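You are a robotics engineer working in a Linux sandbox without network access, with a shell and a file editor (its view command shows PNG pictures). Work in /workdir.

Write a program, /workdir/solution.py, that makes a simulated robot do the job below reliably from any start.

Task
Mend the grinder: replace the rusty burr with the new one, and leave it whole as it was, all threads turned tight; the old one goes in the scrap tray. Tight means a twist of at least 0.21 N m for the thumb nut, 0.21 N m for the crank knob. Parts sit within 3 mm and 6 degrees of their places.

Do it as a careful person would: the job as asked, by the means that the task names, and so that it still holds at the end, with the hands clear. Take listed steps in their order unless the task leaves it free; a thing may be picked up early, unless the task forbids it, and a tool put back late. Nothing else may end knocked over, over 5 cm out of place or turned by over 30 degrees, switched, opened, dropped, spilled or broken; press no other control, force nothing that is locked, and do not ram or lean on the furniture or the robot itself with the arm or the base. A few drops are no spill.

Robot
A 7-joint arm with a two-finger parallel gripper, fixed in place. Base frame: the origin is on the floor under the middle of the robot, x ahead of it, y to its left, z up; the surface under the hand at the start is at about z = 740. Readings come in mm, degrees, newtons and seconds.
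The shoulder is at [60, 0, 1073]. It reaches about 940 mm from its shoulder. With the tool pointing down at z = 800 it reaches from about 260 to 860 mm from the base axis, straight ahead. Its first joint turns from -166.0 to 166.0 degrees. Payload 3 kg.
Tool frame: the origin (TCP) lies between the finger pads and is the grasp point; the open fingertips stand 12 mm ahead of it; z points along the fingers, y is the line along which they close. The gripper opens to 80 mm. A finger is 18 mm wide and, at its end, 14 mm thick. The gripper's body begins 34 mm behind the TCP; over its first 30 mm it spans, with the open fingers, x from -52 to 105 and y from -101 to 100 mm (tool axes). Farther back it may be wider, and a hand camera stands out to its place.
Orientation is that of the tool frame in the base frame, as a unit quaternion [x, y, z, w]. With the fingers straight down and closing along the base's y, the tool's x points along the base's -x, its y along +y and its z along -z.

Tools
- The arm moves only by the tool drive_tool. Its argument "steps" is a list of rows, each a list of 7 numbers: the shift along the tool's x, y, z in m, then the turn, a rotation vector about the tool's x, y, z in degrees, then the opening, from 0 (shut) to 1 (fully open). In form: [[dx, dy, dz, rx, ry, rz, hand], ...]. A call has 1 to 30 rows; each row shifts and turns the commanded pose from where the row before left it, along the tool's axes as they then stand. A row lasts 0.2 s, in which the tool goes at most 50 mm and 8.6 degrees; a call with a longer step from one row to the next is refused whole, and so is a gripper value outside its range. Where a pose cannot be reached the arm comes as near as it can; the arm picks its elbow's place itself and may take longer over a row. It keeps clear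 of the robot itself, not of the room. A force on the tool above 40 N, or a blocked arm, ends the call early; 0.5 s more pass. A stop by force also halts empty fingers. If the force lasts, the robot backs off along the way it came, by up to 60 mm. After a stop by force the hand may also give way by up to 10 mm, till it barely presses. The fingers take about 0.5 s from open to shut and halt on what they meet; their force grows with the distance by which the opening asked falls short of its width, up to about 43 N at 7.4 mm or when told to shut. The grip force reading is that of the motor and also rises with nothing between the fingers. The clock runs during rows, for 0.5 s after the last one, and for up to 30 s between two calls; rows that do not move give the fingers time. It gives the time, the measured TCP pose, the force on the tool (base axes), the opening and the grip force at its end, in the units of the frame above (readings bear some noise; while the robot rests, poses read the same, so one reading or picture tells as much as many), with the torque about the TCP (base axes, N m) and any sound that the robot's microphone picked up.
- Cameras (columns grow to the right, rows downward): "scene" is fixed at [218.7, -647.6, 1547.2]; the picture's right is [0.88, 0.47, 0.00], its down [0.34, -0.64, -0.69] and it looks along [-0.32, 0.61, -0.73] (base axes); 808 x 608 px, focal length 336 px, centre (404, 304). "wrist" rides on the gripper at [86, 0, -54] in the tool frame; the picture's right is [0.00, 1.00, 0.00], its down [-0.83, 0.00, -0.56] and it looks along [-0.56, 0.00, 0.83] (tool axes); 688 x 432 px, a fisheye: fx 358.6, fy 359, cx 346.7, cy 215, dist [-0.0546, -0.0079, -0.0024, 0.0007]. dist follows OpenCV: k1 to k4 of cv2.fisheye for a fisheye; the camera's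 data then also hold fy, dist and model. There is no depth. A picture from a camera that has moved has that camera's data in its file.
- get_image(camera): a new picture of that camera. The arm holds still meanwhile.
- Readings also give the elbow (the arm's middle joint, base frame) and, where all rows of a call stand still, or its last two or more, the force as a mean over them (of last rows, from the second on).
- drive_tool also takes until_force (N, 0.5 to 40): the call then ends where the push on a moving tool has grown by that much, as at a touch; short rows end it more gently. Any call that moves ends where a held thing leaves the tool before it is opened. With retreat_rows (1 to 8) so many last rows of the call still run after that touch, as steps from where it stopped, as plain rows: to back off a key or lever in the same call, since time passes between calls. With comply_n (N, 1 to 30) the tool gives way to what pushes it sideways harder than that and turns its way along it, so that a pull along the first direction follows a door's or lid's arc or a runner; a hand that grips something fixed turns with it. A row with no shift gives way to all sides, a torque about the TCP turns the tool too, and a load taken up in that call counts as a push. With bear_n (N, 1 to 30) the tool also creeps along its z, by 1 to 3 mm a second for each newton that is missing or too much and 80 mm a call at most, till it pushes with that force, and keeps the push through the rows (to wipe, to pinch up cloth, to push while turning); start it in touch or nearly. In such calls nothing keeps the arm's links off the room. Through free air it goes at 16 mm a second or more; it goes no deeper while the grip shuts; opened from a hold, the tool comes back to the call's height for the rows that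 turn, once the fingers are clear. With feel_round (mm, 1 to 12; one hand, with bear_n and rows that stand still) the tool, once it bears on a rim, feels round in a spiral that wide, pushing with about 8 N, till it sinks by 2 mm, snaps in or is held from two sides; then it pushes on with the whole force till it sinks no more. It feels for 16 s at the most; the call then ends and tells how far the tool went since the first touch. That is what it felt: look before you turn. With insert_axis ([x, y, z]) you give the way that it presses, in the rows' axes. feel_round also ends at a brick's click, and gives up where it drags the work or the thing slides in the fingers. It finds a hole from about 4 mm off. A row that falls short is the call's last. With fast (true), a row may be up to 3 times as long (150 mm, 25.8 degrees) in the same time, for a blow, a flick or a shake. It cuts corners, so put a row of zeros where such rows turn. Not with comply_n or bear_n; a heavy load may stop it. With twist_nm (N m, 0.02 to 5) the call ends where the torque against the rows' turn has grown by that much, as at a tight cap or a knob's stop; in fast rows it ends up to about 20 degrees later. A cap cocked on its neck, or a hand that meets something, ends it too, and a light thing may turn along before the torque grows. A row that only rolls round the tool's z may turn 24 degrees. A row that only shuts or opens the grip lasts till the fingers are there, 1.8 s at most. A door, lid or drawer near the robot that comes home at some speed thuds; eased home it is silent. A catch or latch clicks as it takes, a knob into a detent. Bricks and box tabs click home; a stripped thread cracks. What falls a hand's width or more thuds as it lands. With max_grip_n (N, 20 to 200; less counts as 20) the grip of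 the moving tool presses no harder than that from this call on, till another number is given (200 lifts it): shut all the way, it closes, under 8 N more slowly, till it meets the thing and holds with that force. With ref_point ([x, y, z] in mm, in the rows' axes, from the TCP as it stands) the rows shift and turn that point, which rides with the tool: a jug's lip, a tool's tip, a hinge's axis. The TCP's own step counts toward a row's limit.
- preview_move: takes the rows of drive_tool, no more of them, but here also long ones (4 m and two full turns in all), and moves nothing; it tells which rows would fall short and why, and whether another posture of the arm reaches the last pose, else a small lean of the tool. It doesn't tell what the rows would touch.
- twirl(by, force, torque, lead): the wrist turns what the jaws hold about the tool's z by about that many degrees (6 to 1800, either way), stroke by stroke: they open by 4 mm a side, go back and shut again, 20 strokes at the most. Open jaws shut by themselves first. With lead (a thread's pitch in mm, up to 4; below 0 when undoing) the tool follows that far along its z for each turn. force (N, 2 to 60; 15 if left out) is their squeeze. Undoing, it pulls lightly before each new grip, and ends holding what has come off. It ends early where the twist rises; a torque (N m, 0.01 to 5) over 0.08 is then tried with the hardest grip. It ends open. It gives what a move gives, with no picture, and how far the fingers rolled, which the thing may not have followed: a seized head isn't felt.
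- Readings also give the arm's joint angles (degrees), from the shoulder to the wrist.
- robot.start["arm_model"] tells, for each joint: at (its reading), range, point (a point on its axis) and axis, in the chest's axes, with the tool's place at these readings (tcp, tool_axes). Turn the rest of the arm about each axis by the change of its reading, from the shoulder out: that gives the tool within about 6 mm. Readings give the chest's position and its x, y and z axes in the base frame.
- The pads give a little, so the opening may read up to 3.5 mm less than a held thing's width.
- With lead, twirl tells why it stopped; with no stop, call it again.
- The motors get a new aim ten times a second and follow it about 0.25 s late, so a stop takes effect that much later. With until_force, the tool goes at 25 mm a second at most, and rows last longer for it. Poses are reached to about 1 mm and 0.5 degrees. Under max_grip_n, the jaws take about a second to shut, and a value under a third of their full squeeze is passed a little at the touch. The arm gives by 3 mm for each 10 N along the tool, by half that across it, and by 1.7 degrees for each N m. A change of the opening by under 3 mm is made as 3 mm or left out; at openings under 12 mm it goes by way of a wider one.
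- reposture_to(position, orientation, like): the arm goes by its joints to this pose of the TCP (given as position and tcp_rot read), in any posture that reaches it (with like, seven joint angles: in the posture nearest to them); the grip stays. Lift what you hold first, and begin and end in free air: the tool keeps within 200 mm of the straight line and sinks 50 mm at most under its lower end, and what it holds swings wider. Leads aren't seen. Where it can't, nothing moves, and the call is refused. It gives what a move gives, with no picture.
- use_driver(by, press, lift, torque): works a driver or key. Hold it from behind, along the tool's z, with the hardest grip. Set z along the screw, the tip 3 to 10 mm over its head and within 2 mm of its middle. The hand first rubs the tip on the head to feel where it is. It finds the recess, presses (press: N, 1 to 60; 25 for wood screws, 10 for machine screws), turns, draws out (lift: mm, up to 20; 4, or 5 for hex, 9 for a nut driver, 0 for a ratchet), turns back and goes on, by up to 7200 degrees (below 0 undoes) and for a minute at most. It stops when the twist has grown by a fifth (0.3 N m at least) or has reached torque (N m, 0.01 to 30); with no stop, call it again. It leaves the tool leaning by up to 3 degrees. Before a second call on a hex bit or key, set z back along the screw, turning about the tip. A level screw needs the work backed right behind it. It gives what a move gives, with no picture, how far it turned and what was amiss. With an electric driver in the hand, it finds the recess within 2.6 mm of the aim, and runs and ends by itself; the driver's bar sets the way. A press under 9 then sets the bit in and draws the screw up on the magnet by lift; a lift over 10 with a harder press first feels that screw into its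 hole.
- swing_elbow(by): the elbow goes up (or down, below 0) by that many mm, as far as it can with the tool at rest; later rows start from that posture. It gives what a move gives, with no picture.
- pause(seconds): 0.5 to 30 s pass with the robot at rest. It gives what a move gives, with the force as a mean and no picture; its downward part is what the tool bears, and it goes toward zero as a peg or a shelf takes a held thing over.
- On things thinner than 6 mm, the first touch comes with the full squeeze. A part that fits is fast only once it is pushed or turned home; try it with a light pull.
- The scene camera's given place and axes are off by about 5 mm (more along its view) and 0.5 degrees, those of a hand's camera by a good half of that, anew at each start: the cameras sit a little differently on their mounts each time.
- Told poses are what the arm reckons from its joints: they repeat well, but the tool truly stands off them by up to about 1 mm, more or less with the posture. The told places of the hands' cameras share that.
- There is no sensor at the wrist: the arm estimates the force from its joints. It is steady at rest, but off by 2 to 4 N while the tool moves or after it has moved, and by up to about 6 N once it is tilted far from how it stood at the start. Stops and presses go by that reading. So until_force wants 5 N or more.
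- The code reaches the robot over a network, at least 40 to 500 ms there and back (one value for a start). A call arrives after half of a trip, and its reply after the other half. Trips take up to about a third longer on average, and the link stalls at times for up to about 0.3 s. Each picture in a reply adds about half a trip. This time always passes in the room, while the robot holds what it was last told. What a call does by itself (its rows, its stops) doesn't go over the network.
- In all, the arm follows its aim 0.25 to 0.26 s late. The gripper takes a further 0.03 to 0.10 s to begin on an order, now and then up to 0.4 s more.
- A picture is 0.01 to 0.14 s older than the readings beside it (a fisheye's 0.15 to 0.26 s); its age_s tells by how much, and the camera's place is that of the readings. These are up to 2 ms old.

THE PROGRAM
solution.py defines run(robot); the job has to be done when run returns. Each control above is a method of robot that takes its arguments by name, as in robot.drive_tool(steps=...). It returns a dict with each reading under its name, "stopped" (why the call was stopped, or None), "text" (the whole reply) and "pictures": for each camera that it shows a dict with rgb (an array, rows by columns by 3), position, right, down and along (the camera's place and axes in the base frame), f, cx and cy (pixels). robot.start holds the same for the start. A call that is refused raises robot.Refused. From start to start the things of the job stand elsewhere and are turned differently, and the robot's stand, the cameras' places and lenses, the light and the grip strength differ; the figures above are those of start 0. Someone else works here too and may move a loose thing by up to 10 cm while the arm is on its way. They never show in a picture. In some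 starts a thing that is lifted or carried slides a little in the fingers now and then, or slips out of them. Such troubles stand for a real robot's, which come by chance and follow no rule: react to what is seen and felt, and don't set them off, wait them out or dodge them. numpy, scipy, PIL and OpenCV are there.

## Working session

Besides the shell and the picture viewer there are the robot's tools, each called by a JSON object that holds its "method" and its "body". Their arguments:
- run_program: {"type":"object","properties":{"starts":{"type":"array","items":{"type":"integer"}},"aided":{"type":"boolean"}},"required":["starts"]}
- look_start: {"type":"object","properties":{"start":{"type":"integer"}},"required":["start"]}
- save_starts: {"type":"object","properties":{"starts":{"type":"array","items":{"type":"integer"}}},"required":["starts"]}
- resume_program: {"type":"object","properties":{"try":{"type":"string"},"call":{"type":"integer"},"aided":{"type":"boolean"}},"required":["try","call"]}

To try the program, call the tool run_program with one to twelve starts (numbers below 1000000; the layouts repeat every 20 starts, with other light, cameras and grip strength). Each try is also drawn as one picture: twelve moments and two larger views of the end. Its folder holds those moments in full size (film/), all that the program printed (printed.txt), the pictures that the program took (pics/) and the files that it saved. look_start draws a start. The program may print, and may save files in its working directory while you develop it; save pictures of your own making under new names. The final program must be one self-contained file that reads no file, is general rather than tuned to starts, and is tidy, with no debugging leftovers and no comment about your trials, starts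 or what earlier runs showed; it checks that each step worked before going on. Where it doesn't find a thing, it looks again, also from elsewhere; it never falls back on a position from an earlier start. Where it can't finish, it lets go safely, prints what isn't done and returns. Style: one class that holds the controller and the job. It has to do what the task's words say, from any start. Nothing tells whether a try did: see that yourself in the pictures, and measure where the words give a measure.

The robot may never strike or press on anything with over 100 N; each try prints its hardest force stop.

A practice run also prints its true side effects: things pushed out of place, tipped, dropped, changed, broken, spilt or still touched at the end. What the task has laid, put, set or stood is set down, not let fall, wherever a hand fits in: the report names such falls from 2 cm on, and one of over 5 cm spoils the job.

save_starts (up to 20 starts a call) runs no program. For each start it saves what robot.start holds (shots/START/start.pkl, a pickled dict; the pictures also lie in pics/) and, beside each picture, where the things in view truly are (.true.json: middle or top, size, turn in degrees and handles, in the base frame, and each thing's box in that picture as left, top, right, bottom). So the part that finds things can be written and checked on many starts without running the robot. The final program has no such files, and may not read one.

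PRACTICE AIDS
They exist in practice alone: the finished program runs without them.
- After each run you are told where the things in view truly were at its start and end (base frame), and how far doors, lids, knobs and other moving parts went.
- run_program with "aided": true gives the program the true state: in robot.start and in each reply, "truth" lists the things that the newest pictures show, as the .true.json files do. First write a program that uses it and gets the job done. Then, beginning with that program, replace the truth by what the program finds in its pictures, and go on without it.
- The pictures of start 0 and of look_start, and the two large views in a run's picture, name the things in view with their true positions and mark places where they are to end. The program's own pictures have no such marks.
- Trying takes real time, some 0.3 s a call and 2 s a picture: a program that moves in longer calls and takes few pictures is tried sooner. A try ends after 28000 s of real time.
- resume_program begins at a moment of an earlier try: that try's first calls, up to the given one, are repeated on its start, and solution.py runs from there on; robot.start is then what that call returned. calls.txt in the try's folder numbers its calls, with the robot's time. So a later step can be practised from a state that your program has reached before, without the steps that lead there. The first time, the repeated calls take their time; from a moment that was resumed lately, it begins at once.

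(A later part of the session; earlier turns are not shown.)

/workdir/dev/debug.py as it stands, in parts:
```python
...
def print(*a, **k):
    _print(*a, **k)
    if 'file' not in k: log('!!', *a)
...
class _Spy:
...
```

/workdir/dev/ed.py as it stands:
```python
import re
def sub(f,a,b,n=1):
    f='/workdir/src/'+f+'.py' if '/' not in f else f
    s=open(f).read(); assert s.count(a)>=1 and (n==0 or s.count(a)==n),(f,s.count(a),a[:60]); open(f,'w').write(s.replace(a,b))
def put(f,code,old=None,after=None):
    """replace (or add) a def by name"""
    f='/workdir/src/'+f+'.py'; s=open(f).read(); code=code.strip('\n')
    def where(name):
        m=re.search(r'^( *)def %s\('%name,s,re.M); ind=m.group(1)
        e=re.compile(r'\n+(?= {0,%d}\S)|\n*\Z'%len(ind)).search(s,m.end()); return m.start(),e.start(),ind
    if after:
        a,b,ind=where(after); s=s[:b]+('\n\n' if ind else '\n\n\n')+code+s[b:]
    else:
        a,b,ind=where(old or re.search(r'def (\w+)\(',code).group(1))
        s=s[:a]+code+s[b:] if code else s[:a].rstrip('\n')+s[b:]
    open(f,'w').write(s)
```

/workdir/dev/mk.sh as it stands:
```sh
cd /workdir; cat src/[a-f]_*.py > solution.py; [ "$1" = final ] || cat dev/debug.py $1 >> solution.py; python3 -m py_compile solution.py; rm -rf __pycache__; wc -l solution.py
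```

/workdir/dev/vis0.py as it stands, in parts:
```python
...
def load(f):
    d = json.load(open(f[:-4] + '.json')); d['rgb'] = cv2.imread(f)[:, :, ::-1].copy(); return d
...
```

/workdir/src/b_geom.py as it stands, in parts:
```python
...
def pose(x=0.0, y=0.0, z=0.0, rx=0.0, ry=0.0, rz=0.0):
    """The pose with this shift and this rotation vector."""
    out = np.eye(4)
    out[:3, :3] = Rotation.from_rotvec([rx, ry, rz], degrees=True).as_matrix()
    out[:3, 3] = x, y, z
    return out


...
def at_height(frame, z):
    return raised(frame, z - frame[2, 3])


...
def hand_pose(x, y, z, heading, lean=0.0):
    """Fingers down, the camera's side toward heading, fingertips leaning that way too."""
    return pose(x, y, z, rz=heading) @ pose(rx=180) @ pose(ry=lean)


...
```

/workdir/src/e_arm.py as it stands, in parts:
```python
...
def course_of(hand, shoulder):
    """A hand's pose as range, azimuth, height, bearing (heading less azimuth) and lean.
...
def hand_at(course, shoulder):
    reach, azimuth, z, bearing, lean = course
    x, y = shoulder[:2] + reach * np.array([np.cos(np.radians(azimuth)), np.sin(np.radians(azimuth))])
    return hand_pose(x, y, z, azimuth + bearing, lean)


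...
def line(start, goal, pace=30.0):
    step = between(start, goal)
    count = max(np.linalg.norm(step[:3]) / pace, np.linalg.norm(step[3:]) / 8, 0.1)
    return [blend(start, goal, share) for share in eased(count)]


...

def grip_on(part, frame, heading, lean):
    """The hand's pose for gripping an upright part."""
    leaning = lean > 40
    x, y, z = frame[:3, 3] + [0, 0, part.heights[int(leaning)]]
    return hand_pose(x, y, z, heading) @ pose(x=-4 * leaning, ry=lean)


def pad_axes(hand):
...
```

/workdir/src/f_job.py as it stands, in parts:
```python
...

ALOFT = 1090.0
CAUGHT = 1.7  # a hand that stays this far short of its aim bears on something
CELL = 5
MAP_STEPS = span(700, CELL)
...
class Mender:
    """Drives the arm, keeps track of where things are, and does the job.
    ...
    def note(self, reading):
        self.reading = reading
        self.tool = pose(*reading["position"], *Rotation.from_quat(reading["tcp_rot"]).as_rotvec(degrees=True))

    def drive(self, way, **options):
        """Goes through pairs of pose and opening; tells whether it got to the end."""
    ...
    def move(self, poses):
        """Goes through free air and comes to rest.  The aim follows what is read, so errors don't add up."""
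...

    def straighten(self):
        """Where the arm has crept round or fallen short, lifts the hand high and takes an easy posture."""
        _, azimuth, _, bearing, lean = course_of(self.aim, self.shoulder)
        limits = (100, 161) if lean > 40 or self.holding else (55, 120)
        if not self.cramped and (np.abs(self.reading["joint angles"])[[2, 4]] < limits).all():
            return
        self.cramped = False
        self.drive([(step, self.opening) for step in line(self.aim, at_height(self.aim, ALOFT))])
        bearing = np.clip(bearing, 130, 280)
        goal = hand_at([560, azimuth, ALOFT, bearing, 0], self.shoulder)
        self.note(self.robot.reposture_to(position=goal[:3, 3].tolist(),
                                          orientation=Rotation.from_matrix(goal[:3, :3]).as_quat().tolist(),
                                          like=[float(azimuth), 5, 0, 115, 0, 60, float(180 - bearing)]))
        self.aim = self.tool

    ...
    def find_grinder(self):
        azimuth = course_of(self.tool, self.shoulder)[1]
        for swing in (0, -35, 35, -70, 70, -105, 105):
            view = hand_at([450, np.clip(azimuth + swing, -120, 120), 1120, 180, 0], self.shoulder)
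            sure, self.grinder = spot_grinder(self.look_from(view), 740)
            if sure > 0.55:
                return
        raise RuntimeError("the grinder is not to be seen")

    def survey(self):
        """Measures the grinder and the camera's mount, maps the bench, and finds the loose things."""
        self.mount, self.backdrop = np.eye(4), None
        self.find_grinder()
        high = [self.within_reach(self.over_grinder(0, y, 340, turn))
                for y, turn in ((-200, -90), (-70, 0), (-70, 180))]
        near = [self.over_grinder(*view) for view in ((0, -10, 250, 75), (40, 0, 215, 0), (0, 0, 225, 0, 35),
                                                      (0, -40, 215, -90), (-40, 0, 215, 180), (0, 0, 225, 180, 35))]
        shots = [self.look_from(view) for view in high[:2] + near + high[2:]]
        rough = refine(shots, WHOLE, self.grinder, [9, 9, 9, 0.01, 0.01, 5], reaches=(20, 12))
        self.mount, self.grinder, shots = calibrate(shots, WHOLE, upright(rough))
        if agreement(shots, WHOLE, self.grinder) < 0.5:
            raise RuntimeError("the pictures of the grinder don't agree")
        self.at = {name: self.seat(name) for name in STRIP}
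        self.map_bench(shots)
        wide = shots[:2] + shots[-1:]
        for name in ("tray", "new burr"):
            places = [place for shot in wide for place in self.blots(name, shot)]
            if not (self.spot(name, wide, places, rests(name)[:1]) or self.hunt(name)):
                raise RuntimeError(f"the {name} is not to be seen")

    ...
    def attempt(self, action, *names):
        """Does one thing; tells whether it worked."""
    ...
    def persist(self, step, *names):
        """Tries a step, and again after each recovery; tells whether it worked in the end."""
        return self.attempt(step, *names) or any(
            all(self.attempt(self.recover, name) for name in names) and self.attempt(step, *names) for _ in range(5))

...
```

{"method": "run_program", "body": {"starts": [113,133], "aided": true}}

```text
start 113: the program ran to its end; ended at 12 s after 14 calls; force stops 0; side effects: none; picture: runs/046_start113/film.png
truly, at the start (base frame, mm): new burr middle [230.0, 820.0, 755.0], turned 149.0 degrees; ring burr middle [200.0, 678.0, 787.0], turned 0.0 degrees; grinder hopper middle [200.0, 678.0, 822.0], turned 0.0 degrees; bearing bridge middle [200.0, 678.0, 854.0], turned 0.0 degrees; grinder crank middle [200.0, 718.0, 890.0], turned 0.0 degrees; thumb nut middle [134.0, 678.0, 814.0], turned 0.0 degrees; thumb nut middle [266.0, 678.0, 814.0], turned 0.0 degrees; crank knob middle [200.0, 678.0, 884.0], turned 0.0 degrees; scrap tray top [-3.0, 724.0, 744.0], turned -51.0 degrees
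truly, at the end (base frame, mm): new burr middle [230.0, 820.0, 755.0], turned 149.0 degrees; ring burr middle [200.0, 678.0, 787.0], turned 0.0 degrees; grinder hopper middle [200.0, 678.0, 822.0], turned 0.0 degrees; bearing bridge middle [200.0, 678.0, 854.0], turned 0.0 degrees; grinder crank middle [200.0, 718.0, 890.0], turned 0.0 degrees; thumb nut middle [134.0, 678.0, 814.0], turned 0.0 degrees; thumb nut middle [266.0, 678.0, 814.0], turned 0.0 degrees; crank knob middle [200.0, 678.0, 884.0], turned 0.0 degrees; scrap tray top [-3.0, 724.0, 744.0], turned -51.0 degrees
Trouble: the hand fell short of its goal.
Trouble: the hand fell short of its goal.
Trouble: it found no way there; nothing moved.

start 133: the program ran to its end; ended at 7 s after 14 calls; force stops 0; side effects: none; picture: runs/046_start133/film.png
truly, at the start (base frame, mm): new burr middle [231.0, 820.0, 755.0], turned 149.0 degrees; ring burr middle [200.0, 678.0, 787.0], turned 0.0 degrees; grinder hopper middle [200.0, 678.0, 822.0], turned 0.0 degrees; bearing bridge middle [200.0, 678.0, 854.0], turned 0.0 degrees; grinder crank middle [200.0, 717.0, 890.0], turned 0.0 degrees; thumb nut middle [134.0, 678.0, 814.0], turned 0.0 degrees; thumb nut middle [266.0, 678.0, 814.0], turned 0.0 degrees; crank knob middle [200.0, 678.0, 884.0], turned 0.0 degrees; rusty burr middle [200.0, 678.0, 793.0], turned 0.0 degrees; scrap tray top [-3.0, 724.0, 744.0], turned -51.0 degrees
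truly, at the end (base frame, mm): new burr middle [231.0, 820.0, 755.0], turned 149.0 degrees; ring burr middle [200.0, 678.0, 787.0], turned 0.0 degrees; grinder hopper middle [200.0, 678.0, 822.0], turned 0.0 degrees; bearing bridge middle [200.0, 678.0, 854.0], turned 0.0 degrees; grinder crank middle [200.0, 717.0, 890.0], turned 0.0 degrees; thumb nut middle [134.0, 678.0, 814.0], turned 0.0 degrees; thumb nut middle [266.0, 678.0, 814.0], turned 0.0 degrees; crank knob middle [200.0, 678.0, 884.0], turned 0.0 degrees; rusty burr middle [200.0, 678.0, 793.0], turned 0.0 degrees; scrap tray top [-3.0, 724.0, 744.0], turned -51.0 degrees
Trouble: the hand fell short of its goal.
Trouble: the hand fell short of its goal.
Trouble: the hand fell short of its goal.
Trouble: it found no way there; nothing moved.
```

```bash
cd /workdir && cat runs/045_start1*/log.txt; ls runs/045_start113/pics; python3 -c "
import cv2,glob,numpy as np
fs=sorted(glob.glob('runs/045_start113/pics/*scene.png'))
im=[cv2.resize(cv2.imread(f)[110:410,20:420],None,fx=1.3,fy=1.3) for f in fs]
im=(im+im[-1:]*6)[:6]
cv2.imwrite('dev/a.png',np.vstack([np.hstack(im[:3]),np.hstack(im[3:])]))"
```

```text
cat: 'runs/045_start1*/log.txt': No such file or directory
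ls: cannot access 'runs/045_start113/pics': No such file or directory
Traceback (most recent call last):
  File "<string>", line 6, in <module>
    cv2.imwrite('dev/a.png',np.vstack([np.hstack(im[:3]),np.hstack(im[3:])]))
                                       ~~~~~~~~~^^^^^^^^
ValueError: need at least one array to concatenate
```

View /workdir/dev/a.png

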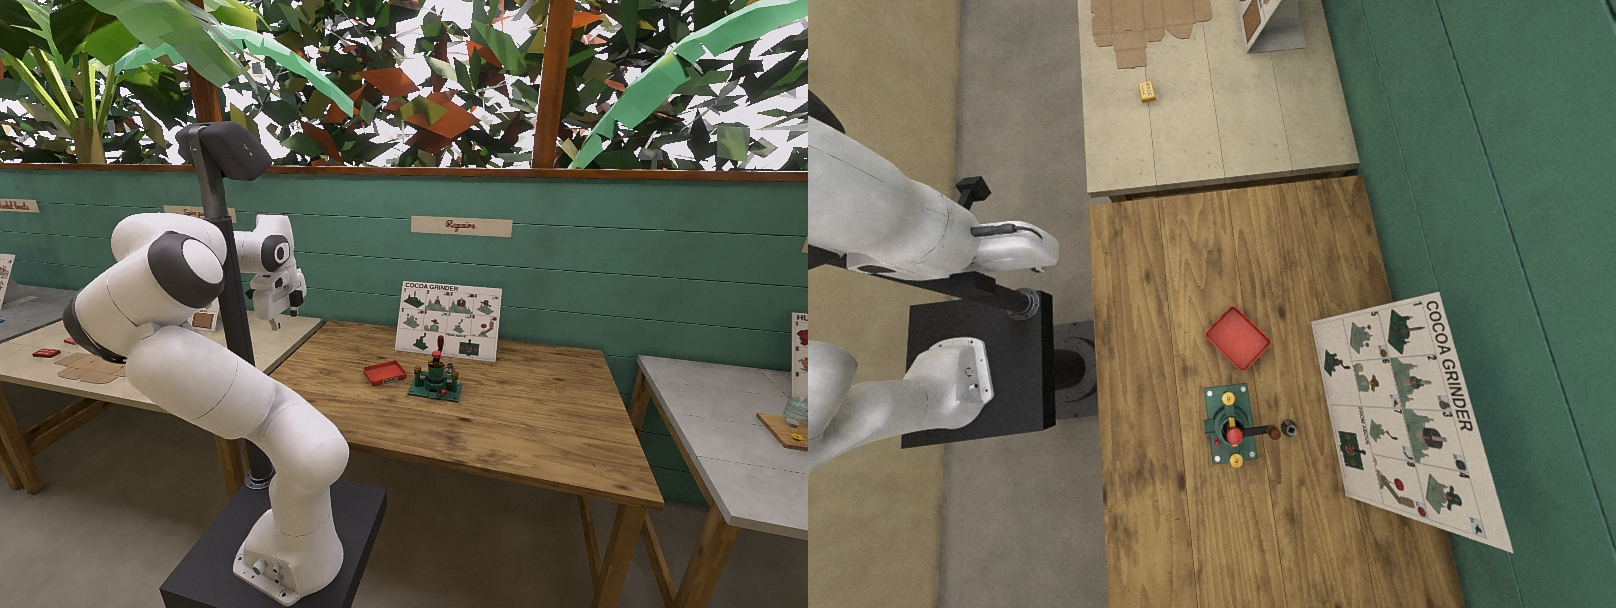

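```bash
cd /workdir && cat runs/046_start1*/log.txt; python3 -c "
import cv2,glob,numpy as np
fs=sorted(glob.glob('runs/046_start113/pics/*scene.png'))
im=[cv2.resize(cv2.imread(f)[110:410,20:420],None,fx=1.3,fy=1.3) for f in fs]
im=(im+im[-1:]*6)[:6]
cv2.imwrite('dev/a.png',np.vstack([np.hstack(im[:3]),np.hstack(im[3:])]))"
```

```text
[ 438.7   121.79 1108.8    58.1    -0.  ]
every row is in reach
True [ 438.8   111.81 1108.7    58.44   -0.  ] [23.3, -69.0, 61.2, 129.3, 55.5, 96.9, 76.2] [-226.1, -45.1, 1223.1] [-2.3, -1.5, 0.2]
every row is in reach
True [ 438.39  101.75 1109.     57.96    0.13] [-4.7, -96.6, 53.4, 126.9, 71.9, 122.8, 65.5] [-252.8, 92.0, 1086.1] [-1.1, -1.5, 0.4]
would fall short: row 2, 3, 4, 5, 6, 7, 8 (row 2: the arm would meet the robot's body; short by 8.0 mm and 1.0 degrees; another posture of the arm reaches the last pose)
!! Trouble: the hand fell short of its goal.
False [ 438.48  101.48 1109.     58.23    0.13] [-4.9, -96.4, 53.5, 126.9, 71.9, 122.7, 65.3] [-253.0, 93.0, 1086.0] [-0.3, -2.0, -0.3]
would fall short: row 2, 3, 4, 5, 6, 7, 8, 9, 10, 11, 12 (row 2: the arm would meet the robot's body; short by 12.0 mm and 2.0 degrees; another posture of the arm reaches the last pose)
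!! Trouble: the hand fell short of its goal.
False [ 438.5   101.5  1109.     58.22    0.13] [-4.9, -96.4, 53.4, 126.9, 71.9, 122.7, 65.3] [-253.0, 93.0, 1086.0] [-0.4, -2.0, -0.3]
!! Trouble: it found no way there; nothing moved.
False [-3.6, -97.9, 55.5, 128.9, 73.5, 121.5, 65.6]
[ 404.25  117.55 1098.8    62.45   -0.  ]
every row is in reach
True [ 404.37  107.57 1098.9    62.21   -0.11] [18.4, -80.0, 58.1, 135.0, 59.4, 104.2, 66.8] [-250.0, -30.3, 1171.0] [-0.3, 0.1, -0.3]
would fall short: row 2, 3 (row 2: the arm would meet the robot's body; short by 35.0 mm and 5.0 degrees; another posture of the arm reaches the last pose)
!! Trouble: the hand fell short of its goal.
False [ 404.31  107.59 1098.9    62.31   -0.11] [18.5, -80.0, 58.1, 135.0, 59.4, 104.2, 66.8] [-250.0, -30.3, 1171.0] [-0.3, 0.0, -0.4]
would fall short: row 2, 3, 4, 5, 6, 7, 8, 9 (row 2: the arm would meet the robot's body; short by 12.0 mm and 2.0 degrees; another posture of the arm reaches the last pose)
!! Trouble: the hand fell short of its goal.
False [ 404.31  107.59 1098.9    62.31   -0.11] [18.5, -80.0, 58.1, 135.0, 59.4, 104.2, 66.8] [-250.0, -30.3, 1171.0] [-0.3, 0.0, -0.4]
would fall short: row 2, 3, 4, 5, 6, 7, 8, 9, 10, 11, 12, 13 (row 2: the arm would meet the robot's body; short by 12.0 mm and 2.0 degrees; another posture of the arm reaches the last pose)
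!! Trouble: the hand fell short of its goal.
False [ 403.82  107.47 1098.7    62.44   -0.11] [18.4, -79.9, 58.0, 135.1, 59.4, 104.2, 66.7] [-250.0, -30.3, 1171.0] [-0.8, 0.5, -0.4]
!! Trouble: it found no way there; nothing moved.
False [18.8, -80.3, 59.0, 136.0, 60.2, 103.4, 66.6]
```

View /workdir/dev/a.png

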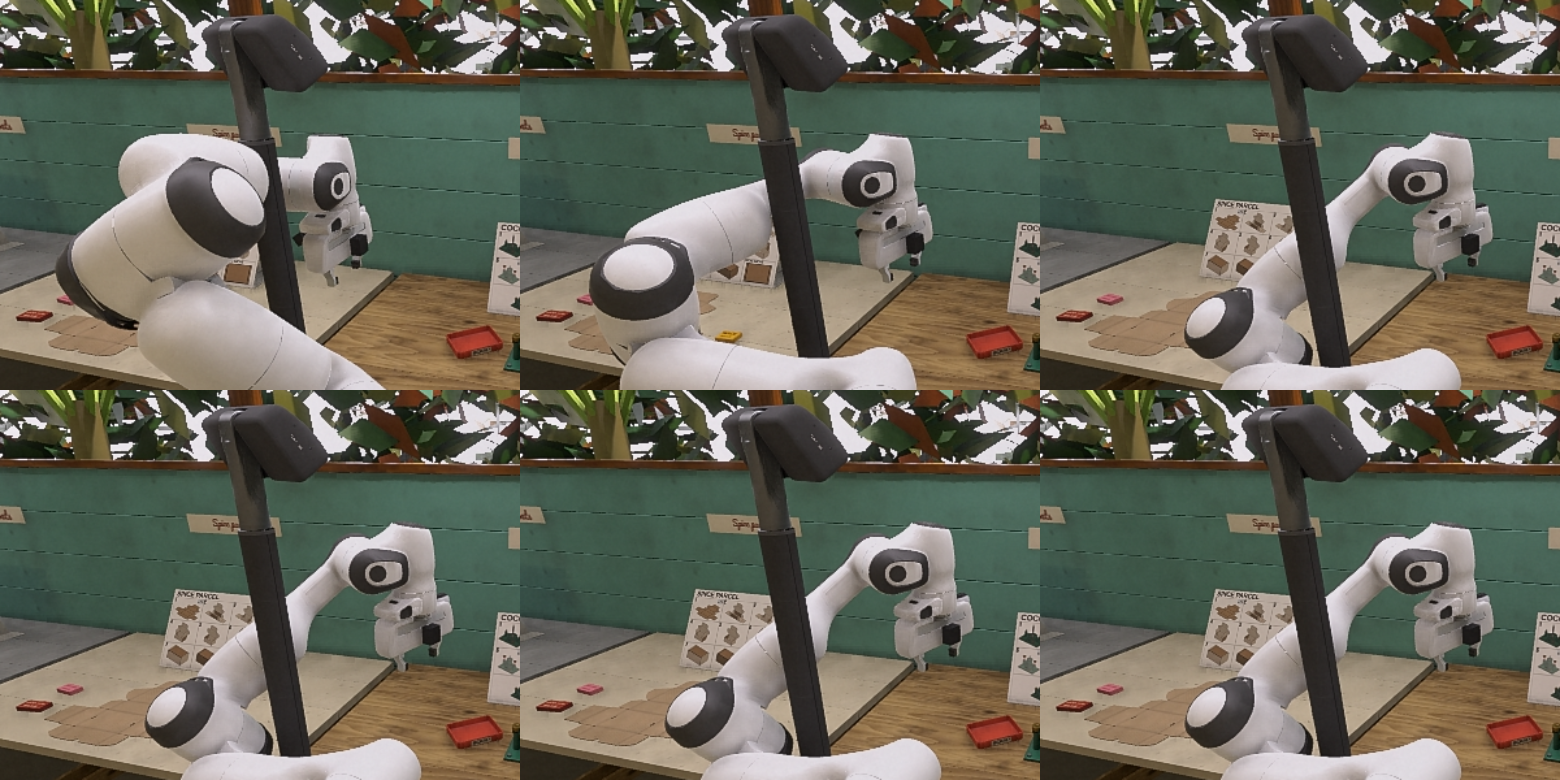

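{"method": "save_starts", "body": {"starts": [213,233,253,273,293,313,333,353,373,393,413,433,189,209,229,249,269,289,309,329]}}

```text
shots/213: start.pkl, pics/000_scene.true.json, pics/000_wrist.true.json
shots/233: start.pkl, pics/000_scene.true.json, pics/000_wrist.true.json
shots/253: start.pkl, pics/000_scene.true.json, pics/000_wrist.true.json
shots/273: start.pkl, pics/000_scene.true.json, pics/000_wrist.true.json
shots/293: start.pkl, pics/000_scene.true.json, pics/000_wrist.true.json
shots/313: start.pkl, pics/000_scene.true.json, pics/000_wrist.true.json
shots/333: start.pkl, pics/000_scene.true.json, pics/000_wrist.true.json
shots/353: start.pkl, pics/000_scene.true.json, pics/000_wrist.true.json
shots/373: start.pkl, pics/000_scene.true.json, pics/000_wrist.true.json
shots/393: start.pkl, pics/000_scene.true.json, pics/000_wrist.true.json
shots/413: start.pkl, pics/000_scene.true.json, pics/000_wrist.true.json
shots/433: start.pkl, pics/000_scene.true.json, pics/000_wrist.true.json
shots/189: start.pkl, pics/000_scene.true.json, pics/000_wrist.true.json
shots/209: start.pkl, pics/000_scene.true.json, pics/000_wrist.true.json
shots/229: start.pkl, pics/000_scene.true.json, pics/000_wrist.true.json
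shots/249: start.pkl, pics/000_scene.true.json, pics/000_wrist.true.json
shots/269: start.pkl, pics/000_scene.true.json, pics/000_wrist.true.json
shots/289: start.pkl, pics/000_scene.true.json, pics/000_wrist.true.json
shots/309: start.pkl, pics/000_scene.true.json, pics/000_wrist.true.json
shots/329: start.pkl, pics/000_scene.true.json, pics/000_wrist.true.json
```

{"method": "save_starts", "body": {"starts": [453,473,493,513,533,553,349,369,389,409,429,449,181,201,221,241,261,281,301,321]}}

```text
shots/453: start.pkl, pics/000_scene.true.json, pics/000_wrist.true.json
shots/473: start.pkl, pics/000_scene.true.json, pics/000_wrist.true.json
shots/493: start.pkl, pics/000_scene.true.json, pics/000_wrist.true.json
shots/513: start.pkl, pics/000_scene.true.json, pics/000_wrist.true.json
shots/533: start.pkl, pics/000_scene.true.json, pics/000_wrist.true.json
shots/553: start.pkl, pics/000_scene.true.json, pics/000_wrist.true.json
shots/349: start.pkl, pics/000_scene.true.json, pics/000_wrist.true.json
shots/369: start.pkl, pics/000_scene.true.json, pics/000_wrist.true.json
shots/389: start.pkl, pics/000_scene.true.json, pics/000_wrist.true.json
shots/409: start.pkl, pics/000_scene.true.json, pics/000_wrist.true.json
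shots/429: start.pkl, pics/000_scene.true.json, pics/000_wrist.true.json
shots/449: start.pkl, pics/000_scene.true.json, pics/000_wrist.true.json
shots/181: start.pkl, pics/000_scene.true.json, pics/000_wrist.true.json
shots/201: start.pkl, pics/000_scene.true.json, pics/000_wrist.true.json
shots/221: start.pkl, pics/000_scene.true.json, pics/000_wrist.true.json
shots/241: start.pkl, pics/000_scene.true.json, pics/000_wrist.true.json
shots/261: start.pkl, pics/000_scene.true.json, pics/000_wrist.true.json
shots/281: start.pkl, pics/000_scene.true.json, pics/000_wrist.true.json
shots/301: start.pkl, pics/000_scene.true.json, pics/000_wrist.true.json
shots/321: start.pkl, pics/000_scene.true.json, pics/000_wrist.true.json
```

```bash
cd /workdir && cat > /tmp/a.py <<'E'
import pickle,glob,numpy as np,json
for f in sorted(glob.glob('/workdir/shots/*/start.pkl'),key=lambda f:(int(f.split('/')[-2])%20,int(f.split('/')[-2]))):
    d=pickle.load(open(f,'rb')); p=np.array(d['position']); az=np.degrees(np.arctan2(p[1],p[0]-60)); n=int(f.split('/')[-2])
    if abs(az)>85 or abs(d['joint angles'][2])>25: print(n,n%20,round(az),np.round(d['joint angles']),np.round(p),np.round(d['elbow']))
for n in range(20):
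    for c in('scene','wrist'):
        t=json.load(open(f'/workdir/shots/{n}/pics/000_{c}.true.json')); t=t if isinstance(t,list) else t.get('things',t)
        h=[x for x in t if 'hopper' in x['name']]
        if h: print(n,h[0]['centre'][:2],h[0]['yaw'],end='; '); break
E
python3 /tmp/a.py
```

```text
201 1 -98 [-96. -22.  -2. 134.  -1.  67. -97.] [  -0. -430. 1118.] [  62.   40. 1397.]
221 1 -37 [ -6. -25. -29. 142. -14.  61. -26.] [ 394. -251. 1068.] [ -14.  -32. 1389.]
241 1 -99 [-95. -10.  -3. 123.  -1.  67. -98.] [ -14. -495. 1119.] [  53.  -26. 1398.]
321 1 -33 [ 14. -21. -42. 125. -15.  72. -21.] [ 456. -257. 1139.] [  18.  -67. 1390.]
125 5 -43 [  8. -35. -47. 142. -27.  66. -21.] [ 358. -283. 1068.] [ -66.  -79. 1364.]
9 9 89 [ 68. -25.  18. 131.   8.  72.  82.] [  70.  429. 1148.] [  13.  -46. 1393.]
129 9 109 [ 57. -14.  49. 125.  12.  65. 100.] [-104.  474. 1097.] [  -5.   14. 1393.]
269 9 114 [102. -14.  12. 129.   3.  65. 112.] [-134.  436. 1102.] [4.300e+01 1.000e+00 1.399e+03]
309 9 118 [ 56. -43.  48. 131.  31.  82.  91.] [-137.  366. 1154.] [ -91. -111. 1341.]
429 9 123 [ 54. -38.  62. 138.  37.  67.  94.] [-180.  369. 1046.] [ -96.  -93. 1345.]
113 13 122 [ 58. -38.  54. 133.  31.  74.  96.] [-171.  373. 1109.] [ -77.  -96. 1354.]
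133 13 118 [ 59. -43.  49. 139.  32.  75.  90.] [-127.  358. 1099.] [ -85. -118. 1341.]
173 13 117 [115.  -8.   2. 121.   0.  68. 117.] [-174.  453. 1122.] [  43.   30. 1398.]
233 13 105 [ 72. -28.  30. 144.  16.  61.  92.] [ -45.  395. 1066.] [  -4.  -67. 1386.]
253 13 112 [ 75. -12.  34. 118.   7.  72. 106.] [-125.  469. 1149.] [  16.   11. 1396.]
313 13 121 [ 53. -40.  60. 137.  36.  71.  92.] [-164.  376. 1070.] [-100.  -94. 1341.]
333 13 104 [ 46. -14.  56. 130.  13.  58.  94.] [ -60.  481. 1052.] [  -9.   26. 1391.]
453 13 110 [ 79. -15.  29. 131.   8.  63. 103.] [-101.  446. 1087.] [  18.   -6. 1397.]
493 13 90 [ 66. -30.  23. 145.  12.  64.  80.] [  57.  395. 1079.] [  -6.  -68. 1385.]
533 13 114 [119.   2.  -5. 112.   0.  65. 114.] [-175.  516. 1094.] [  20.   86. 1386.]
553 13 107 [ 88. -31.  16. 139.   9.  72.  99.] [ -55.  374. 1135.] [  34.  -96. 1384.]
15 15 60 [ 98. -24. -34. 132. -14.  68.  71.] [ 286.  386. 1115.] [ 114.  -57. 1390.]
137 17 -49 [  3. -30. -45. 131. -22.  72. -31.] [ 350. -336. 1123.] [ -43.  -64. 1376.]
0 [550.0, 409.0] -45.0; 1 [373.0, -444.0] -135.0; 2 [515.0, 444.0] -45.0; 3 [585.0, 373.0] -45.0; 4 [585.0, 303.0] -45.0; 5 [578.0, -100.0] -90.0; 6 [585.0, 444.0] -45.0; 7 [550.0, 409.0] -45.0; 8 [550.0, 338.0] -45.0; 9 [200.0, 578.0] 0.0; 10 [515.0, 373.0] -45.0; 11 [515.0, 373.0] -45.0; 12 [585.0, 303.0] -45.0; 13 [200.0, 678.0] 0.0; 14 [550.0, 409.0] -45.0; 15 [515.0, 373.0] -45.0; 16 [515.0, 515.0] -45.0; 17 [578.0, -100.0] -90.0; 18 [621.0, 480.0] -45.0; 19 [578.0, -150.0] -90.0; 
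```

```bash
cd /workdir && cat > /tmp/e.py <<'E'
exec(open('dev/ed.py').read())
put('e_arm','''
def hand_of(joints, start):
    """The hand's pose at these joint angles, from the arm's model at the start."""
    arm, hand = start["arm_model"], np.eye(4)
    hand[:3] = np.column_stack([*arm["tool_axes"], arm["tcp"]])
    for angle, was, point, axis in reversed(list(zip(joints, arm["at"], arm["point"], arm["axis"]))):
        hand = pose(*point, *np.multiply(axis, angle - was)) @ pose(*np.negative(point)) @ hand
    return pose(*start["chest position"]) @ hand
''',after='hand_at')
put('f_job','''
    def bend(self, joints):
        """Takes the arm by its joints to this posture; tells whether it found a way."""
        goal = hand_of(joints, self.robot.start)
        try:
            self.note(self.robot.reposture_to(position=goal[:3, 3].tolist(), like=joints.tolist(),
                                              orientation=Rotation.from_matrix(goal[:3, :3]).as_quat().tolist()))
        except self.robot.Refused:
            return False
        self.aim = self.tool
        return True

    def easy_posture(self):
        """Joint angles with the elbow high and the hand aloft and plumb, about where it is now."""
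        _, azimuth, _, bearing, _ = course_of(self.aim, self.shoulder)
        return np.array([min(azimuth, CLEAR_OF_MAST), 1, 0, 114, 0, 65, 180 - np.clip(bearing, 130, 280)])

    def unfold(self):
        """Takes the easy posture.  An arm that is hooked round the robot's camera mast goes over the top of it."""
        hooked, easy = np.array(self.reading["joint angles"]), self.easy_posture()
        if self.bend(easy):
            return
        opened, passed = np.r_[hooked[:3], 50, hooked[4:]], np.r_[easy[0] - 30, -35, 0, 55, easy[4:]]
        lowered = np.r_[passed[0], easy[1:]]
        if not all(map(self.bend, ((hooked + opened) / 2, opened, passed, (passed + lowered) / 2, lowered))):
            raise RuntimeError("the arm finds no way to the bench")

    def straighten(self):
        """Where the arm has crept round or fallen short, lifts the hand high and takes the easy posture."""
        limits = (100, 161) if course_of(self.aim, self.shoulder)[4] > 40 or self.holding else (55, 120)
        if self.cramped or (np.abs(self.reading["joint angles"])[[2, 4]] > limits).any():
            self.cramped = False
            self.drive([(step, self.opening) for step in line(self.aim, at_height(self.aim, ALOFT))])
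            self.bend(self.easy_posture())
''',old='straighten')
sub('f_job','ALOFT = 1090.0\n','ALOFT = 1090.0\nCLEAR_OF_MAST = 100.0  # up to this azimuth the arm swings freely\n')
sub('f_job','np.clip(azimuth + swing, -120, 120)','np.clip(azimuth + swing, -120, CLEAR_OF_MAST)')
sub('f_job','''        self.find_grinder()
''','''        self.unfold()
        self.find_grinder()
''')
put('e_arm','''
def grip_on(part, frame, heading, lean):
    """The hand's pose for gripping an upright part.  A slight lean takes the fingers' corners no lower."""
    leaning = lean > 40
    x, y, z = frame[:3, 3] + [0, 0, part.heights[1] if leaning else part.heights[0] + abs(lean) / 9]
    return hand_pose(x, y, z, heading) @ pose(x=-4 * leaning, ry=lean)
''')
E
python3 /tmp/e.py
cat > /tmp/x.py <<'E'
def run(robot):
    m=Mender(_Spy(robot))
    m.persist(m.survey)
E
sh dev/mk.sh "/tmp/x.py"
```

```text
1612 solution.py
```

{"method": "run_program", "body": {"starts": [113,133,309,429,313,173,533,201,269], "aided": true}}

```text
start 113: the program ran to its end; ended at 3 s after 12 calls; force stops 0; side effects: none; picture: runs/049_start113/film.png
truly, at the start (base frame, mm): new burr middle [230.0, 820.0, 755.0], turned 149.0 degrees; ring burr middle [200.0, 678.0, 787.0], turned 0.0 degrees; grinder hopper middle [200.0, 678.0, 822.0], turned 0.0 degrees; bearing bridge middle [200.0, 678.0, 854.0], turned 0.0 degrees; grinder crank middle [200.0, 718.0, 890.0], turned 0.0 degrees; thumb nut middle [134.0, 678.0, 814.0], turned 0.0 degrees; thumb nut middle [266.0, 678.0, 814.0], turned 0.0 degrees; crank knob middle [200.0, 678.0, 884.0], turned 0.0 degrees; scrap tray top [-3.0, 724.0, 744.0], turned -51.0 degrees
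truly, at the end (base frame, mm): new burr middle [230.0, 820.0, 755.0], turned 149.0 degrees; ring burr middle [200.0, 678.0, 787.0], turned 0.0 degrees; grinder hopper middle [200.0, 678.0, 822.0], turned 0.0 degrees; bearing bridge middle [200.0, 678.0, 854.0], turned 0.0 degrees; grinder crank middle [200.0, 718.0, 890.0], turned 0.0 degrees; thumb nut middle [134.0, 678.0, 814.0], turned 0.0 degrees; thumb nut middle [266.0, 678.0, 814.0], turned 0.0 degrees; crank knob middle [200.0, 678.0, 884.0], turned 0.0 degrees; scrap tray top [-3.0, 724.0, 744.0], turned -51.0 degrees
Trouble: the arm finds no way to the bench.
Trouble: the arm finds no way to the bench.
Trouble: the arm finds no way to the bench.
Trouble: the arm finds no way to the bench.
Trouble: the arm finds no way to the bench.
Trouble: the arm finds no way to the bench.

start 133: the program ran to its end; ended at 1 s after 12 calls; force stops 0; side effects: none; picture: runs/049_start133/film.png
truly, at the start (base frame, mm): new burr middle [231.0, 820.0, 755.0], turned 149.0 degrees; ring burr middle [200.0, 678.0, 787.0], turned 0.0 degrees; grinder hopper middle [200.0, 678.0, 822.0], turned 0.0 degrees; bearing bridge middle [200.0, 678.0, 854.0], turned 0.0 degrees; grinder crank middle [200.0, 717.0, 890.0], turned 0.0 degrees; thumb nut middle [134.0, 678.0, 814.0], turned 0.0 degrees; thumb nut middle [266.0, 678.0, 814.0], turned 0.0 degrees; crank knob middle [200.0, 678.0, 884.0], turned 0.0 degrees; rusty burr middle [200.0, 678.0, 793.0], turned 0.0 degrees; scrap tray top [-3.0, 724.0, 744.0], turned -51.0 degrees
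truly, at the end (base frame, mm): new burr middle [231.0, 820.0, 755.0], turned 149.0 degrees; ring burr middle [200.0, 678.0, 787.0], turned 0.0 degrees; grinder hopper middle [200.0, 678.0, 822.0], turned 0.0 degrees; bearing bridge middle [200.0, 678.0, 854.0], turned 0.0 degrees; grinder crank middle [200.0, 717.0, 890.0], turned 0.0 degrees; thumb nut middle [134.0, 678.0, 814.0], turned 0.0 degrees; thumb nut middle [266.0, 678.0, 814.0], turned 0.0 degrees; crank knob middle [200.0, 678.0, 884.0], turned 0.0 degrees; rusty burr middle [200.0, 678.0, 793.0], turned 0.0 degrees; scrap tray top [-3.0, 724.0, 744.0], turned -51.0 degrees
Trouble: the arm finds no way to the bench.
Trouble: the arm finds no way to the bench.
Trouble: the arm finds no way to the bench.
Trouble: the arm finds no way to the bench.
Trouble: the arm finds no way to the bench.
Trouble: the arm finds no way to the bench.

start 309: the program ran to its end; ended at 4 s after 12 calls; force stops 0; side effects: none; picture: runs/049_start309/film.png
truly, at the start (base frame, mm): new burr middle [341.0, 651.0, 755.0], turned 160.0 degrees; ring burr middle [200.0, 578.0, 787.0], turned 0.0 degrees; grinder hopper middle [200.0, 578.0, 822.0], turned 0.0 degrees; bearing bridge middle [200.0, 578.0, 854.0], turned 0.0 degrees; grinder crank middle [200.0, 617.0, 890.0], turned 0.0 degrees; thumb nut middle [134.0, 578.0, 814.0], turned 0.0 degrees; thumb nut middle [266.0, 578.0, 814.0], turned 0.0 degrees; crank knob middle [200.0, 578.0, 884.0], turned 0.0 degrees; scrap tray top [21.0, 649.0, 744.0], turned -115.0 degrees
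truly, at the end (base frame, mm): new burr middle [341.0, 651.0, 755.0], turned 160.0 degrees; ring burr middle [200.0, 578.0, 787.0], turned 0.0 degrees; grinder hopper middle [200.0, 578.0, 822.0], turned 0.0 degrees; bearing bridge middle [200.0, 578.0, 854.0], turned 0.0 degrees; grinder crank middle [200.0, 617.0, 890.0], turned 0.0 degrees; thumb nut middle [134.0, 578.0, 814.0], turned 0.0 degrees; thumb nut middle [266.0, 578.0, 814.0], turned 0.0 degrees; crank knob middle [200.0, 578.0, 884.0], turned 0.0 degrees; scrap tray top [21.0, 649.0, 744.0], turned -115.0 degrees
Trouble: the arm finds no way to the bench.
Trouble: the arm finds no way to the bench.
Trouble: the arm finds no way to the bench.
Trouble: the arm finds no way to the bench.
Trouble: the arm finds no way to the bench.
Trouble: the arm finds no way to the bench.

start 429: the program ran to its end; ended at 68 s after 26 calls; force stops 0; side effects: none; picture: runs/049_start429/film.png
truly, at the start (base frame, mm): new burr middle [341.0, 651.0, 755.0], turned 160.0 degrees; ring burr middle [200.0, 578.0, 787.0], turned 0.0 degrees; grinder hopper middle [200.0, 578.0, 822.0], turned 0.0 degrees; bearing bridge middle [200.0, 578.0, 854.0], turned 0.0 degrees; grinder crank middle [200.0, 618.0, 890.0], turned 0.0 degrees; thumb nut middle [134.0, 578.0, 814.0], turned 0.0 degrees; thumb nut middle [266.0, 578.0, 814.0], turned 0.0 degrees; crank knob middle [200.0, 578.0, 884.0], turned 0.0 degrees; scrap tray top [21.0, 649.0, 744.0], turned -115.0 degrees
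truly, at the end (base frame, mm): new burr middle [341.0, 651.0, 755.0], turned 160.0 degrees; ring burr middle [200.0, 578.0, 787.0], turned 0.0 degrees; grinder hopper middle [200.0, 578.0, 822.0], turned 0.0 degrees; bearing bridge middle [200.0, 578.0, 854.0], turned 0.0 degrees; grinder crank middle [200.0, 618.0, 890.0], turned 0.0 degrees; thumb nut middle [134.0, 578.0, 814.0], turned 0.0 degrees; thumb nut middle [266.0, 578.0, 814.0], turned 0.0 degrees; crank knob middle [200.0, 578.0, 884.0], turned 0.0 degrees; rusty burr middle [200.0, 578.0, 793.0], turned 0.0 degrees; scrap tray top [21.0, 649.0, 744.0], turned -115.0 degrees; scrap tray middle [21.0, 649.0, 752.0], turned -25.0 degrees

start 313: the program ran to its end; ended at 4 s after 12 calls; force stops 0; side effects: none; picture: runs/049_start313/film.png
truly, at the start (base frame, mm): new burr middle [230.0, 820.0, 755.0], turned 149.0 degrees; ring burr middle [200.0, 678.0, 787.0], turned 0.0 degrees; grinder hopper middle [200.0, 678.0, 822.0], turned 0.0 degrees; bearing bridge middle [200.0, 678.0, 854.0], turned 0.0 degrees; grinder crank middle [200.0, 718.0, 890.0], turned 0.0 degrees; thumb nut middle [134.0, 678.0, 814.0], turned 0.0 degrees; thumb nut middle [266.0, 678.0, 814.0], turned 0.0 degrees; crank knob middle [200.0, 678.0, 884.0], turned 0.0 degrees; scrap tray top [-3.0, 724.0, 744.0], turned -51.0 degrees
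truly, at the end (base frame, mm): new burr middle [230.0, 820.0, 755.0], turned 149.0 degrees; ring burr middle [200.0, 678.0, 787.0], turned 0.0 degrees; grinder hopper middle [200.0, 678.0, 822.0], turned 0.0 degrees; bearing bridge middle [200.0, 678.0, 854.0], turned 0.0 degrees; grinder crank middle [200.0, 718.0, 890.0], turned 0.0 degrees; thumb nut middle [134.0, 678.0, 814.0], turned 0.0 degrees; thumb nut middle [266.0, 678.0, 814.0], turned 0.0 degrees; crank knob middle [200.0, 678.0, 884.0], turned 0.0 degrees; scrap tray top [-3.0, 724.0, 744.0], turned -51.0 degrees
Trouble: the arm finds no way to the bench.
Trouble: the arm finds no way to the bench.
Trouble: the arm finds no way to the bench.
Trouble: the arm finds no way to the bench.
Trouble: the arm finds no way to the bench.
Trouble: the arm finds no way to the bench.

start 173: the program ran to its end; ended at 51 s after 21 calls; force stops 0; side effects: none; picture: runs/049_start173/film.png
truly, at the start (base frame, mm): new burr middle [230.0, 820.0, 755.0], turned 149.0 degrees; ring burr middle [200.0, 678.0, 787.0], turned 0.0 degrees; grinder hopper middle [200.0, 678.0, 822.0], turned 0.0 degrees; bearing bridge middle [200.0, 678.0, 854.0], turned 0.0 degrees; grinder crank middle [200.0, 718.0, 890.0], turned 0.0 degrees; thumb nut middle [134.0, 678.0, 814.0], turned 0.0 degrees; thumb nut middle [266.0, 678.0, 814.0], turned 0.0 degrees; crank knob middle [200.0, 678.0, 884.0], turned 0.0 degrees; rusty burr middle [200.0, 678.0, 793.0], turned 0.0 degrees; scrap tray top [-3.0, 724.0, 744.0], turned -51.0 degrees
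truly, at the end (base frame, mm): new burr middle [230.0, 820.0, 755.0], turned 149.0 degrees; ring burr middle [200.0, 678.0, 787.0], turned 0.0 degrees; grinder hopper middle [200.0, 678.0, 822.0], turned 0.0 degrees; bearing bridge middle [200.0, 678.0, 854.0], turned 0.0 degrees; grinder crank middle [200.0, 718.0, 890.0], turned 0.0 degrees; thumb nut middle [134.0, 678.0, 814.0], turned 0.0 degrees; thumb nut middle [266.0, 678.0, 814.0], turned 0.0 degrees; crank knob middle [200.0, 678.0, 884.0], turned 0.0 degrees; rusty burr middle [200.0, 678.0, 793.0], turned 0.0 degrees; scrap tray top [-3.0, 724.0, 744.0], turned -51.0 degrees; scrap tray middle [-3.0, 724.0, 752.0], turned 39.0 degrees

start 533: the program ran to its end; ended at 56 s after 21 calls; force stops 0; side effects: none; picture: runs/049_start533/film.png
truly, at the start (base frame, mm): new burr middle [231.0, 820.0, 755.0], turned 149.0 degrees; ring burr middle [200.0, 678.0, 787.0], turned 0.0 degrees; grinder hopper middle [200.0, 678.0, 822.0], turned 0.0 degrees; bearing bridge middle [200.0, 678.0, 854.0], turned 0.0 degrees; grinder crank middle [200.0, 717.0, 890.0], turned 0.0 degrees; thumb nut middle [134.0, 678.0, 814.0], turned 0.0 degrees; thumb nut middle [266.0, 678.0, 814.0], turned 0.0 degrees; crank knob middle [200.0, 678.0, 884.0], turned 0.0 degrees; rusty burr middle [200.0, 678.0, 793.0], turned 0.0 degrees; scrap tray top [-3.0, 724.0, 744.0], turned -51.0 degrees; scrap tray middle [-3.0, 724.0, 752.0], turned 39.0 degrees
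truly, at the end (base frame, mm): new burr middle [231.0, 820.0, 755.0], turned 149.0 degrees; ring burr middle [200.0, 678.0, 787.0], turned 0.0 degrees; grinder hopper middle [200.0, 678.0, 822.0], turned 0.0 degrees; bearing bridge middle [200.0, 678.0, 854.0], turned 0.0 degrees; grinder crank middle [200.0, 717.0, 890.0], turned 0.0 degrees; thumb nut middle [134.0, 678.0, 814.0], turned 0.0 degrees; thumb nut middle [266.0, 678.0, 814.0], turned 0.0 degrees; crank knob middle [200.0, 678.0, 884.0], turned 0.0 degrees; rusty burr middle [200.0, 678.0, 793.0], turned 0.0 degrees; scrap tray top [-3.0, 724.0, 744.0], turned -51.0 degrees; scrap tray middle [-3.0, 724.0, 752.0], turned 39.0 degrees

start 201: the program ran to its end; ended at 53 s after 21 calls; force stops 0; side effects: none; picture: runs/049_start201/film.png
truly, at the start (base frame, mm): new burr middle [329.0, -315.0, 755.0], turned 147.0 degrees; ring burr middle [373.0, -444.0, 787.0], turned -135.0 degrees; grinder hopper middle [373.0, -444.0, 822.0], turned -135.0 degrees; bearing bridge middle [373.0, -444.0, 854.0], turned -135.0 degrees; grinder crank middle [401.0, -472.0, 890.0], turned -135.0 degrees; thumb nut middle [420.0, -397.0, 814.0], turned -135.0 degrees; thumb nut middle [327.0, -491.0, 814.0], turned -135.0 degrees; crank knob middle [373.0, -444.0, 884.0], turned -135.0 degrees; rusty burr middle [373.0, -444.0, 793.0], turned -135.0 degrees; scrap tray top [491.0, -238.0, 744.0], turned 112.0 degrees
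truly, at the end (base frame, mm): new burr middle [329.0, -315.0, 755.0], turned 147.0 degrees; ring burr middle [373.0, -444.0, 787.0], turned -135.0 degrees; grinder hopper middle [373.0, -444.0, 822.0], turned -135.0 degrees; bearing bridge middle [373.0, -444.0, 854.0], turned -135.0 degrees; grinder crank middle [401.0, -472.0, 890.0], turned -135.0 degrees; thumb nut middle [420.0, -397.0, 814.0], turned -135.0 degrees; thumb nut middle [327.0, -491.0, 814.0], turned -135.0 degrees; crank knob middle [373.0, -444.0, 884.0], turned -135.0 degrees; rusty burr middle [373.0, -444.0, 793.0], turned -135.0 degrees; scrap tray top [491.0, -238.0, 744.0], turned 112.0 degrees; scrap tray middle [491.0, -238.0, 752.0], turned -158.0 degrees

start 269: the program ran to its end; ended at 53 s after 23 calls; force stops 0; side effects: none; picture: runs/049_start269/film.png
truly, at the start (base frame, mm): new burr middle [341.0, 651.0, 755.0], turned 160.0 degrees; ring burr middle [200.0, 578.0, 787.0], turned 0.0 degrees; grinder hopper middle [200.0, 578.0, 822.0], turned 0.0 degrees; bearing bridge middle [200.0, 578.0, 854.0], turned 0.0 degrees; grinder crank middle [200.0, 617.0, 890.0], turned 0.0 degrees; thumb nut middle [134.0, 578.0, 814.0], turned 0.0 degrees; thumb nut middle [266.0, 578.0, 814.0], turned 0.0 degrees; crank knob middle [200.0, 578.0, 884.0], turned 0.0 degrees; rusty burr middle [200.0, 578.0, 793.0], turned 0.0 degrees; scrap tray top [21.0, 649.0, 744.0], turned -115.0 degrees; scrap tray middle [21.0, 649.0, 752.0], turned -25.0 degrees
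truly, at the end (base frame, mm): new burr middle [341.0, 651.0, 755.0], turned 160.0 degrees; ring burr middle [200.0, 578.0, 787.0], turned 0.0 degrees; grinder hopper middle [200.0, 578.0, 822.0], turned 0.0 degrees; bearing bridge middle [200.0, 578.0, 854.0], turned 0.0 degrees; grinder crank middle [200.0, 617.0, 890.0], turned 0.0 degrees; thumb nut middle [134.0, 578.0, 814.0], turned 0.0 degrees; thumb nut middle [266.0, 578.0, 814.0], turned 0.0 degrees; crank knob middle [200.0, 578.0, 884.0], turned 0.0 degrees; rusty burr middle [200.0, 578.0, 793.0], turned 0.0 degrees; scrap tray top [21.0, 649.0, 744.0], turned -115.0 degrees; scrap tray middle [21.0, 649.0, 752.0], turned -25.0 degrees
```

```bash
cd /workdir && cat runs/049_start429/joints.txt | head -8; head -4 runs/049_start269/joints.txt; cat > /tmp/e.py <<'E'
exec(open('dev/ed.py').read())
put('f_job','''
    def unfold(self):
        """Takes the easy posture.  An arm that is hooked round the robot's camera mast backs off and goes over it."""
        easy = self.easy_posture()
        if self.bend(easy):
            return
        self.move([hand_at(course_of(self.aim, self.shoulder) + [90, 15, 60, 15, 0], self.shoulder)])
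        hooked = np.array(self.reading["joint angles"])
        opened, passed = np.r_[hooked[:3], 50, hooked[4:]], np.r_[easy[0] - 30, -35, 0, 55, easy[4:]]
        lowered = np.r_[passed[0], easy[1:]]
        if not all(map(self.bend, ((hooked + opened) / 2, opened, passed, (passed + lowered) / 2, lowered))):
            raise RuntimeError("the arm finds no way to the bench")
''')
E
python3 /tmp/e.py
cat > /tmp/x.py <<'E'
def run(robot):
    m=Mender(_Spy(robot))
    m.attempt(m.unfold)
E
sh dev/mk.sh "/tmp/x.py"
```

```text
2 reposture_to [ 55. -38.  62.  94.  36.  66.  94.] [ -94.  -93. 1346.] [-415.  361. 1386.] [1.2, -0.7, -0.4] 79.9
3 reposture_to [ 54. -38.  63.  49.  36.  67.  95.] [ -96.  -90. 1345.] [-510.   80. 1674.] [1.1, -2.0, -1.3] 79.9
4 reposture_to [ 67. -35.  -0.  55.   3.  65.  49.] [  17. -105. 1379.] [ 108.  130. 1874.] [-0.1, -2.8, -0.6] 79.9
5 reposture_to [ 71. -17.  -1.  85.  -0.  65.  50.] [  57.  -13. 1399.] [ 238.  490. 1547.] [0.0, -5.3, -1.1] 79.9
6 reposture_to [ 66.   1.   4. 114.   0.  65.  50.] [  90.   82. 1388.] [ 251.  524. 1092.] [-0.8, -0.7, 0.1] 79.9
7 drive_tool [ 71. -19.  -1. 131.  -0.  68.   1.] [  54.  -23. 1399.] [ 214.  423. 1121.] [-0.9, 0.1, -0.9] 79.9
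9 drive_tool [ 73. -26.  -3. 144.  -2.  62. -19.] [  46.  -63. 1393.] [ 204.  375. 1081.] [-0.3, -0.6, 0.5] 79.9
11 drive_tool [  85.   -4.  -10.  122.   -1.   62. -105.] [  80.   57. 1394.] [ 204.  505. 1080.] [-1.1, -1.3, -1.0] 79.9
1 reposture_to [ 96.   1.   4. 114.   0.  65.  50.] [  45.   87. 1388.] [ -37.  551. 1093.] [-1.3, -0.5, -0.5] 80.0
2 drive_tool [104. -19.  -4. 131.  -2.  68.   1.] [  71.  -22. 1399.] [ -19.  443. 1121.] [-0.2, -0.1, -0.6] 80.0
4 drive_tool [ 91. -28. -20. 144. -10.  63. -12.] [  89.  -79. 1389.] [ 202.  376. 1082.] [-1.2, -0.2, 1.0] 80.0
6 drive_tool [ 106.   -5.  -30.  122.   -3.   62. -103.] [  89.   53. 1394.] [ 201.  506. 1082.] [-1.7, -0.5, -1.3] 80.0
1614 solution.py
```

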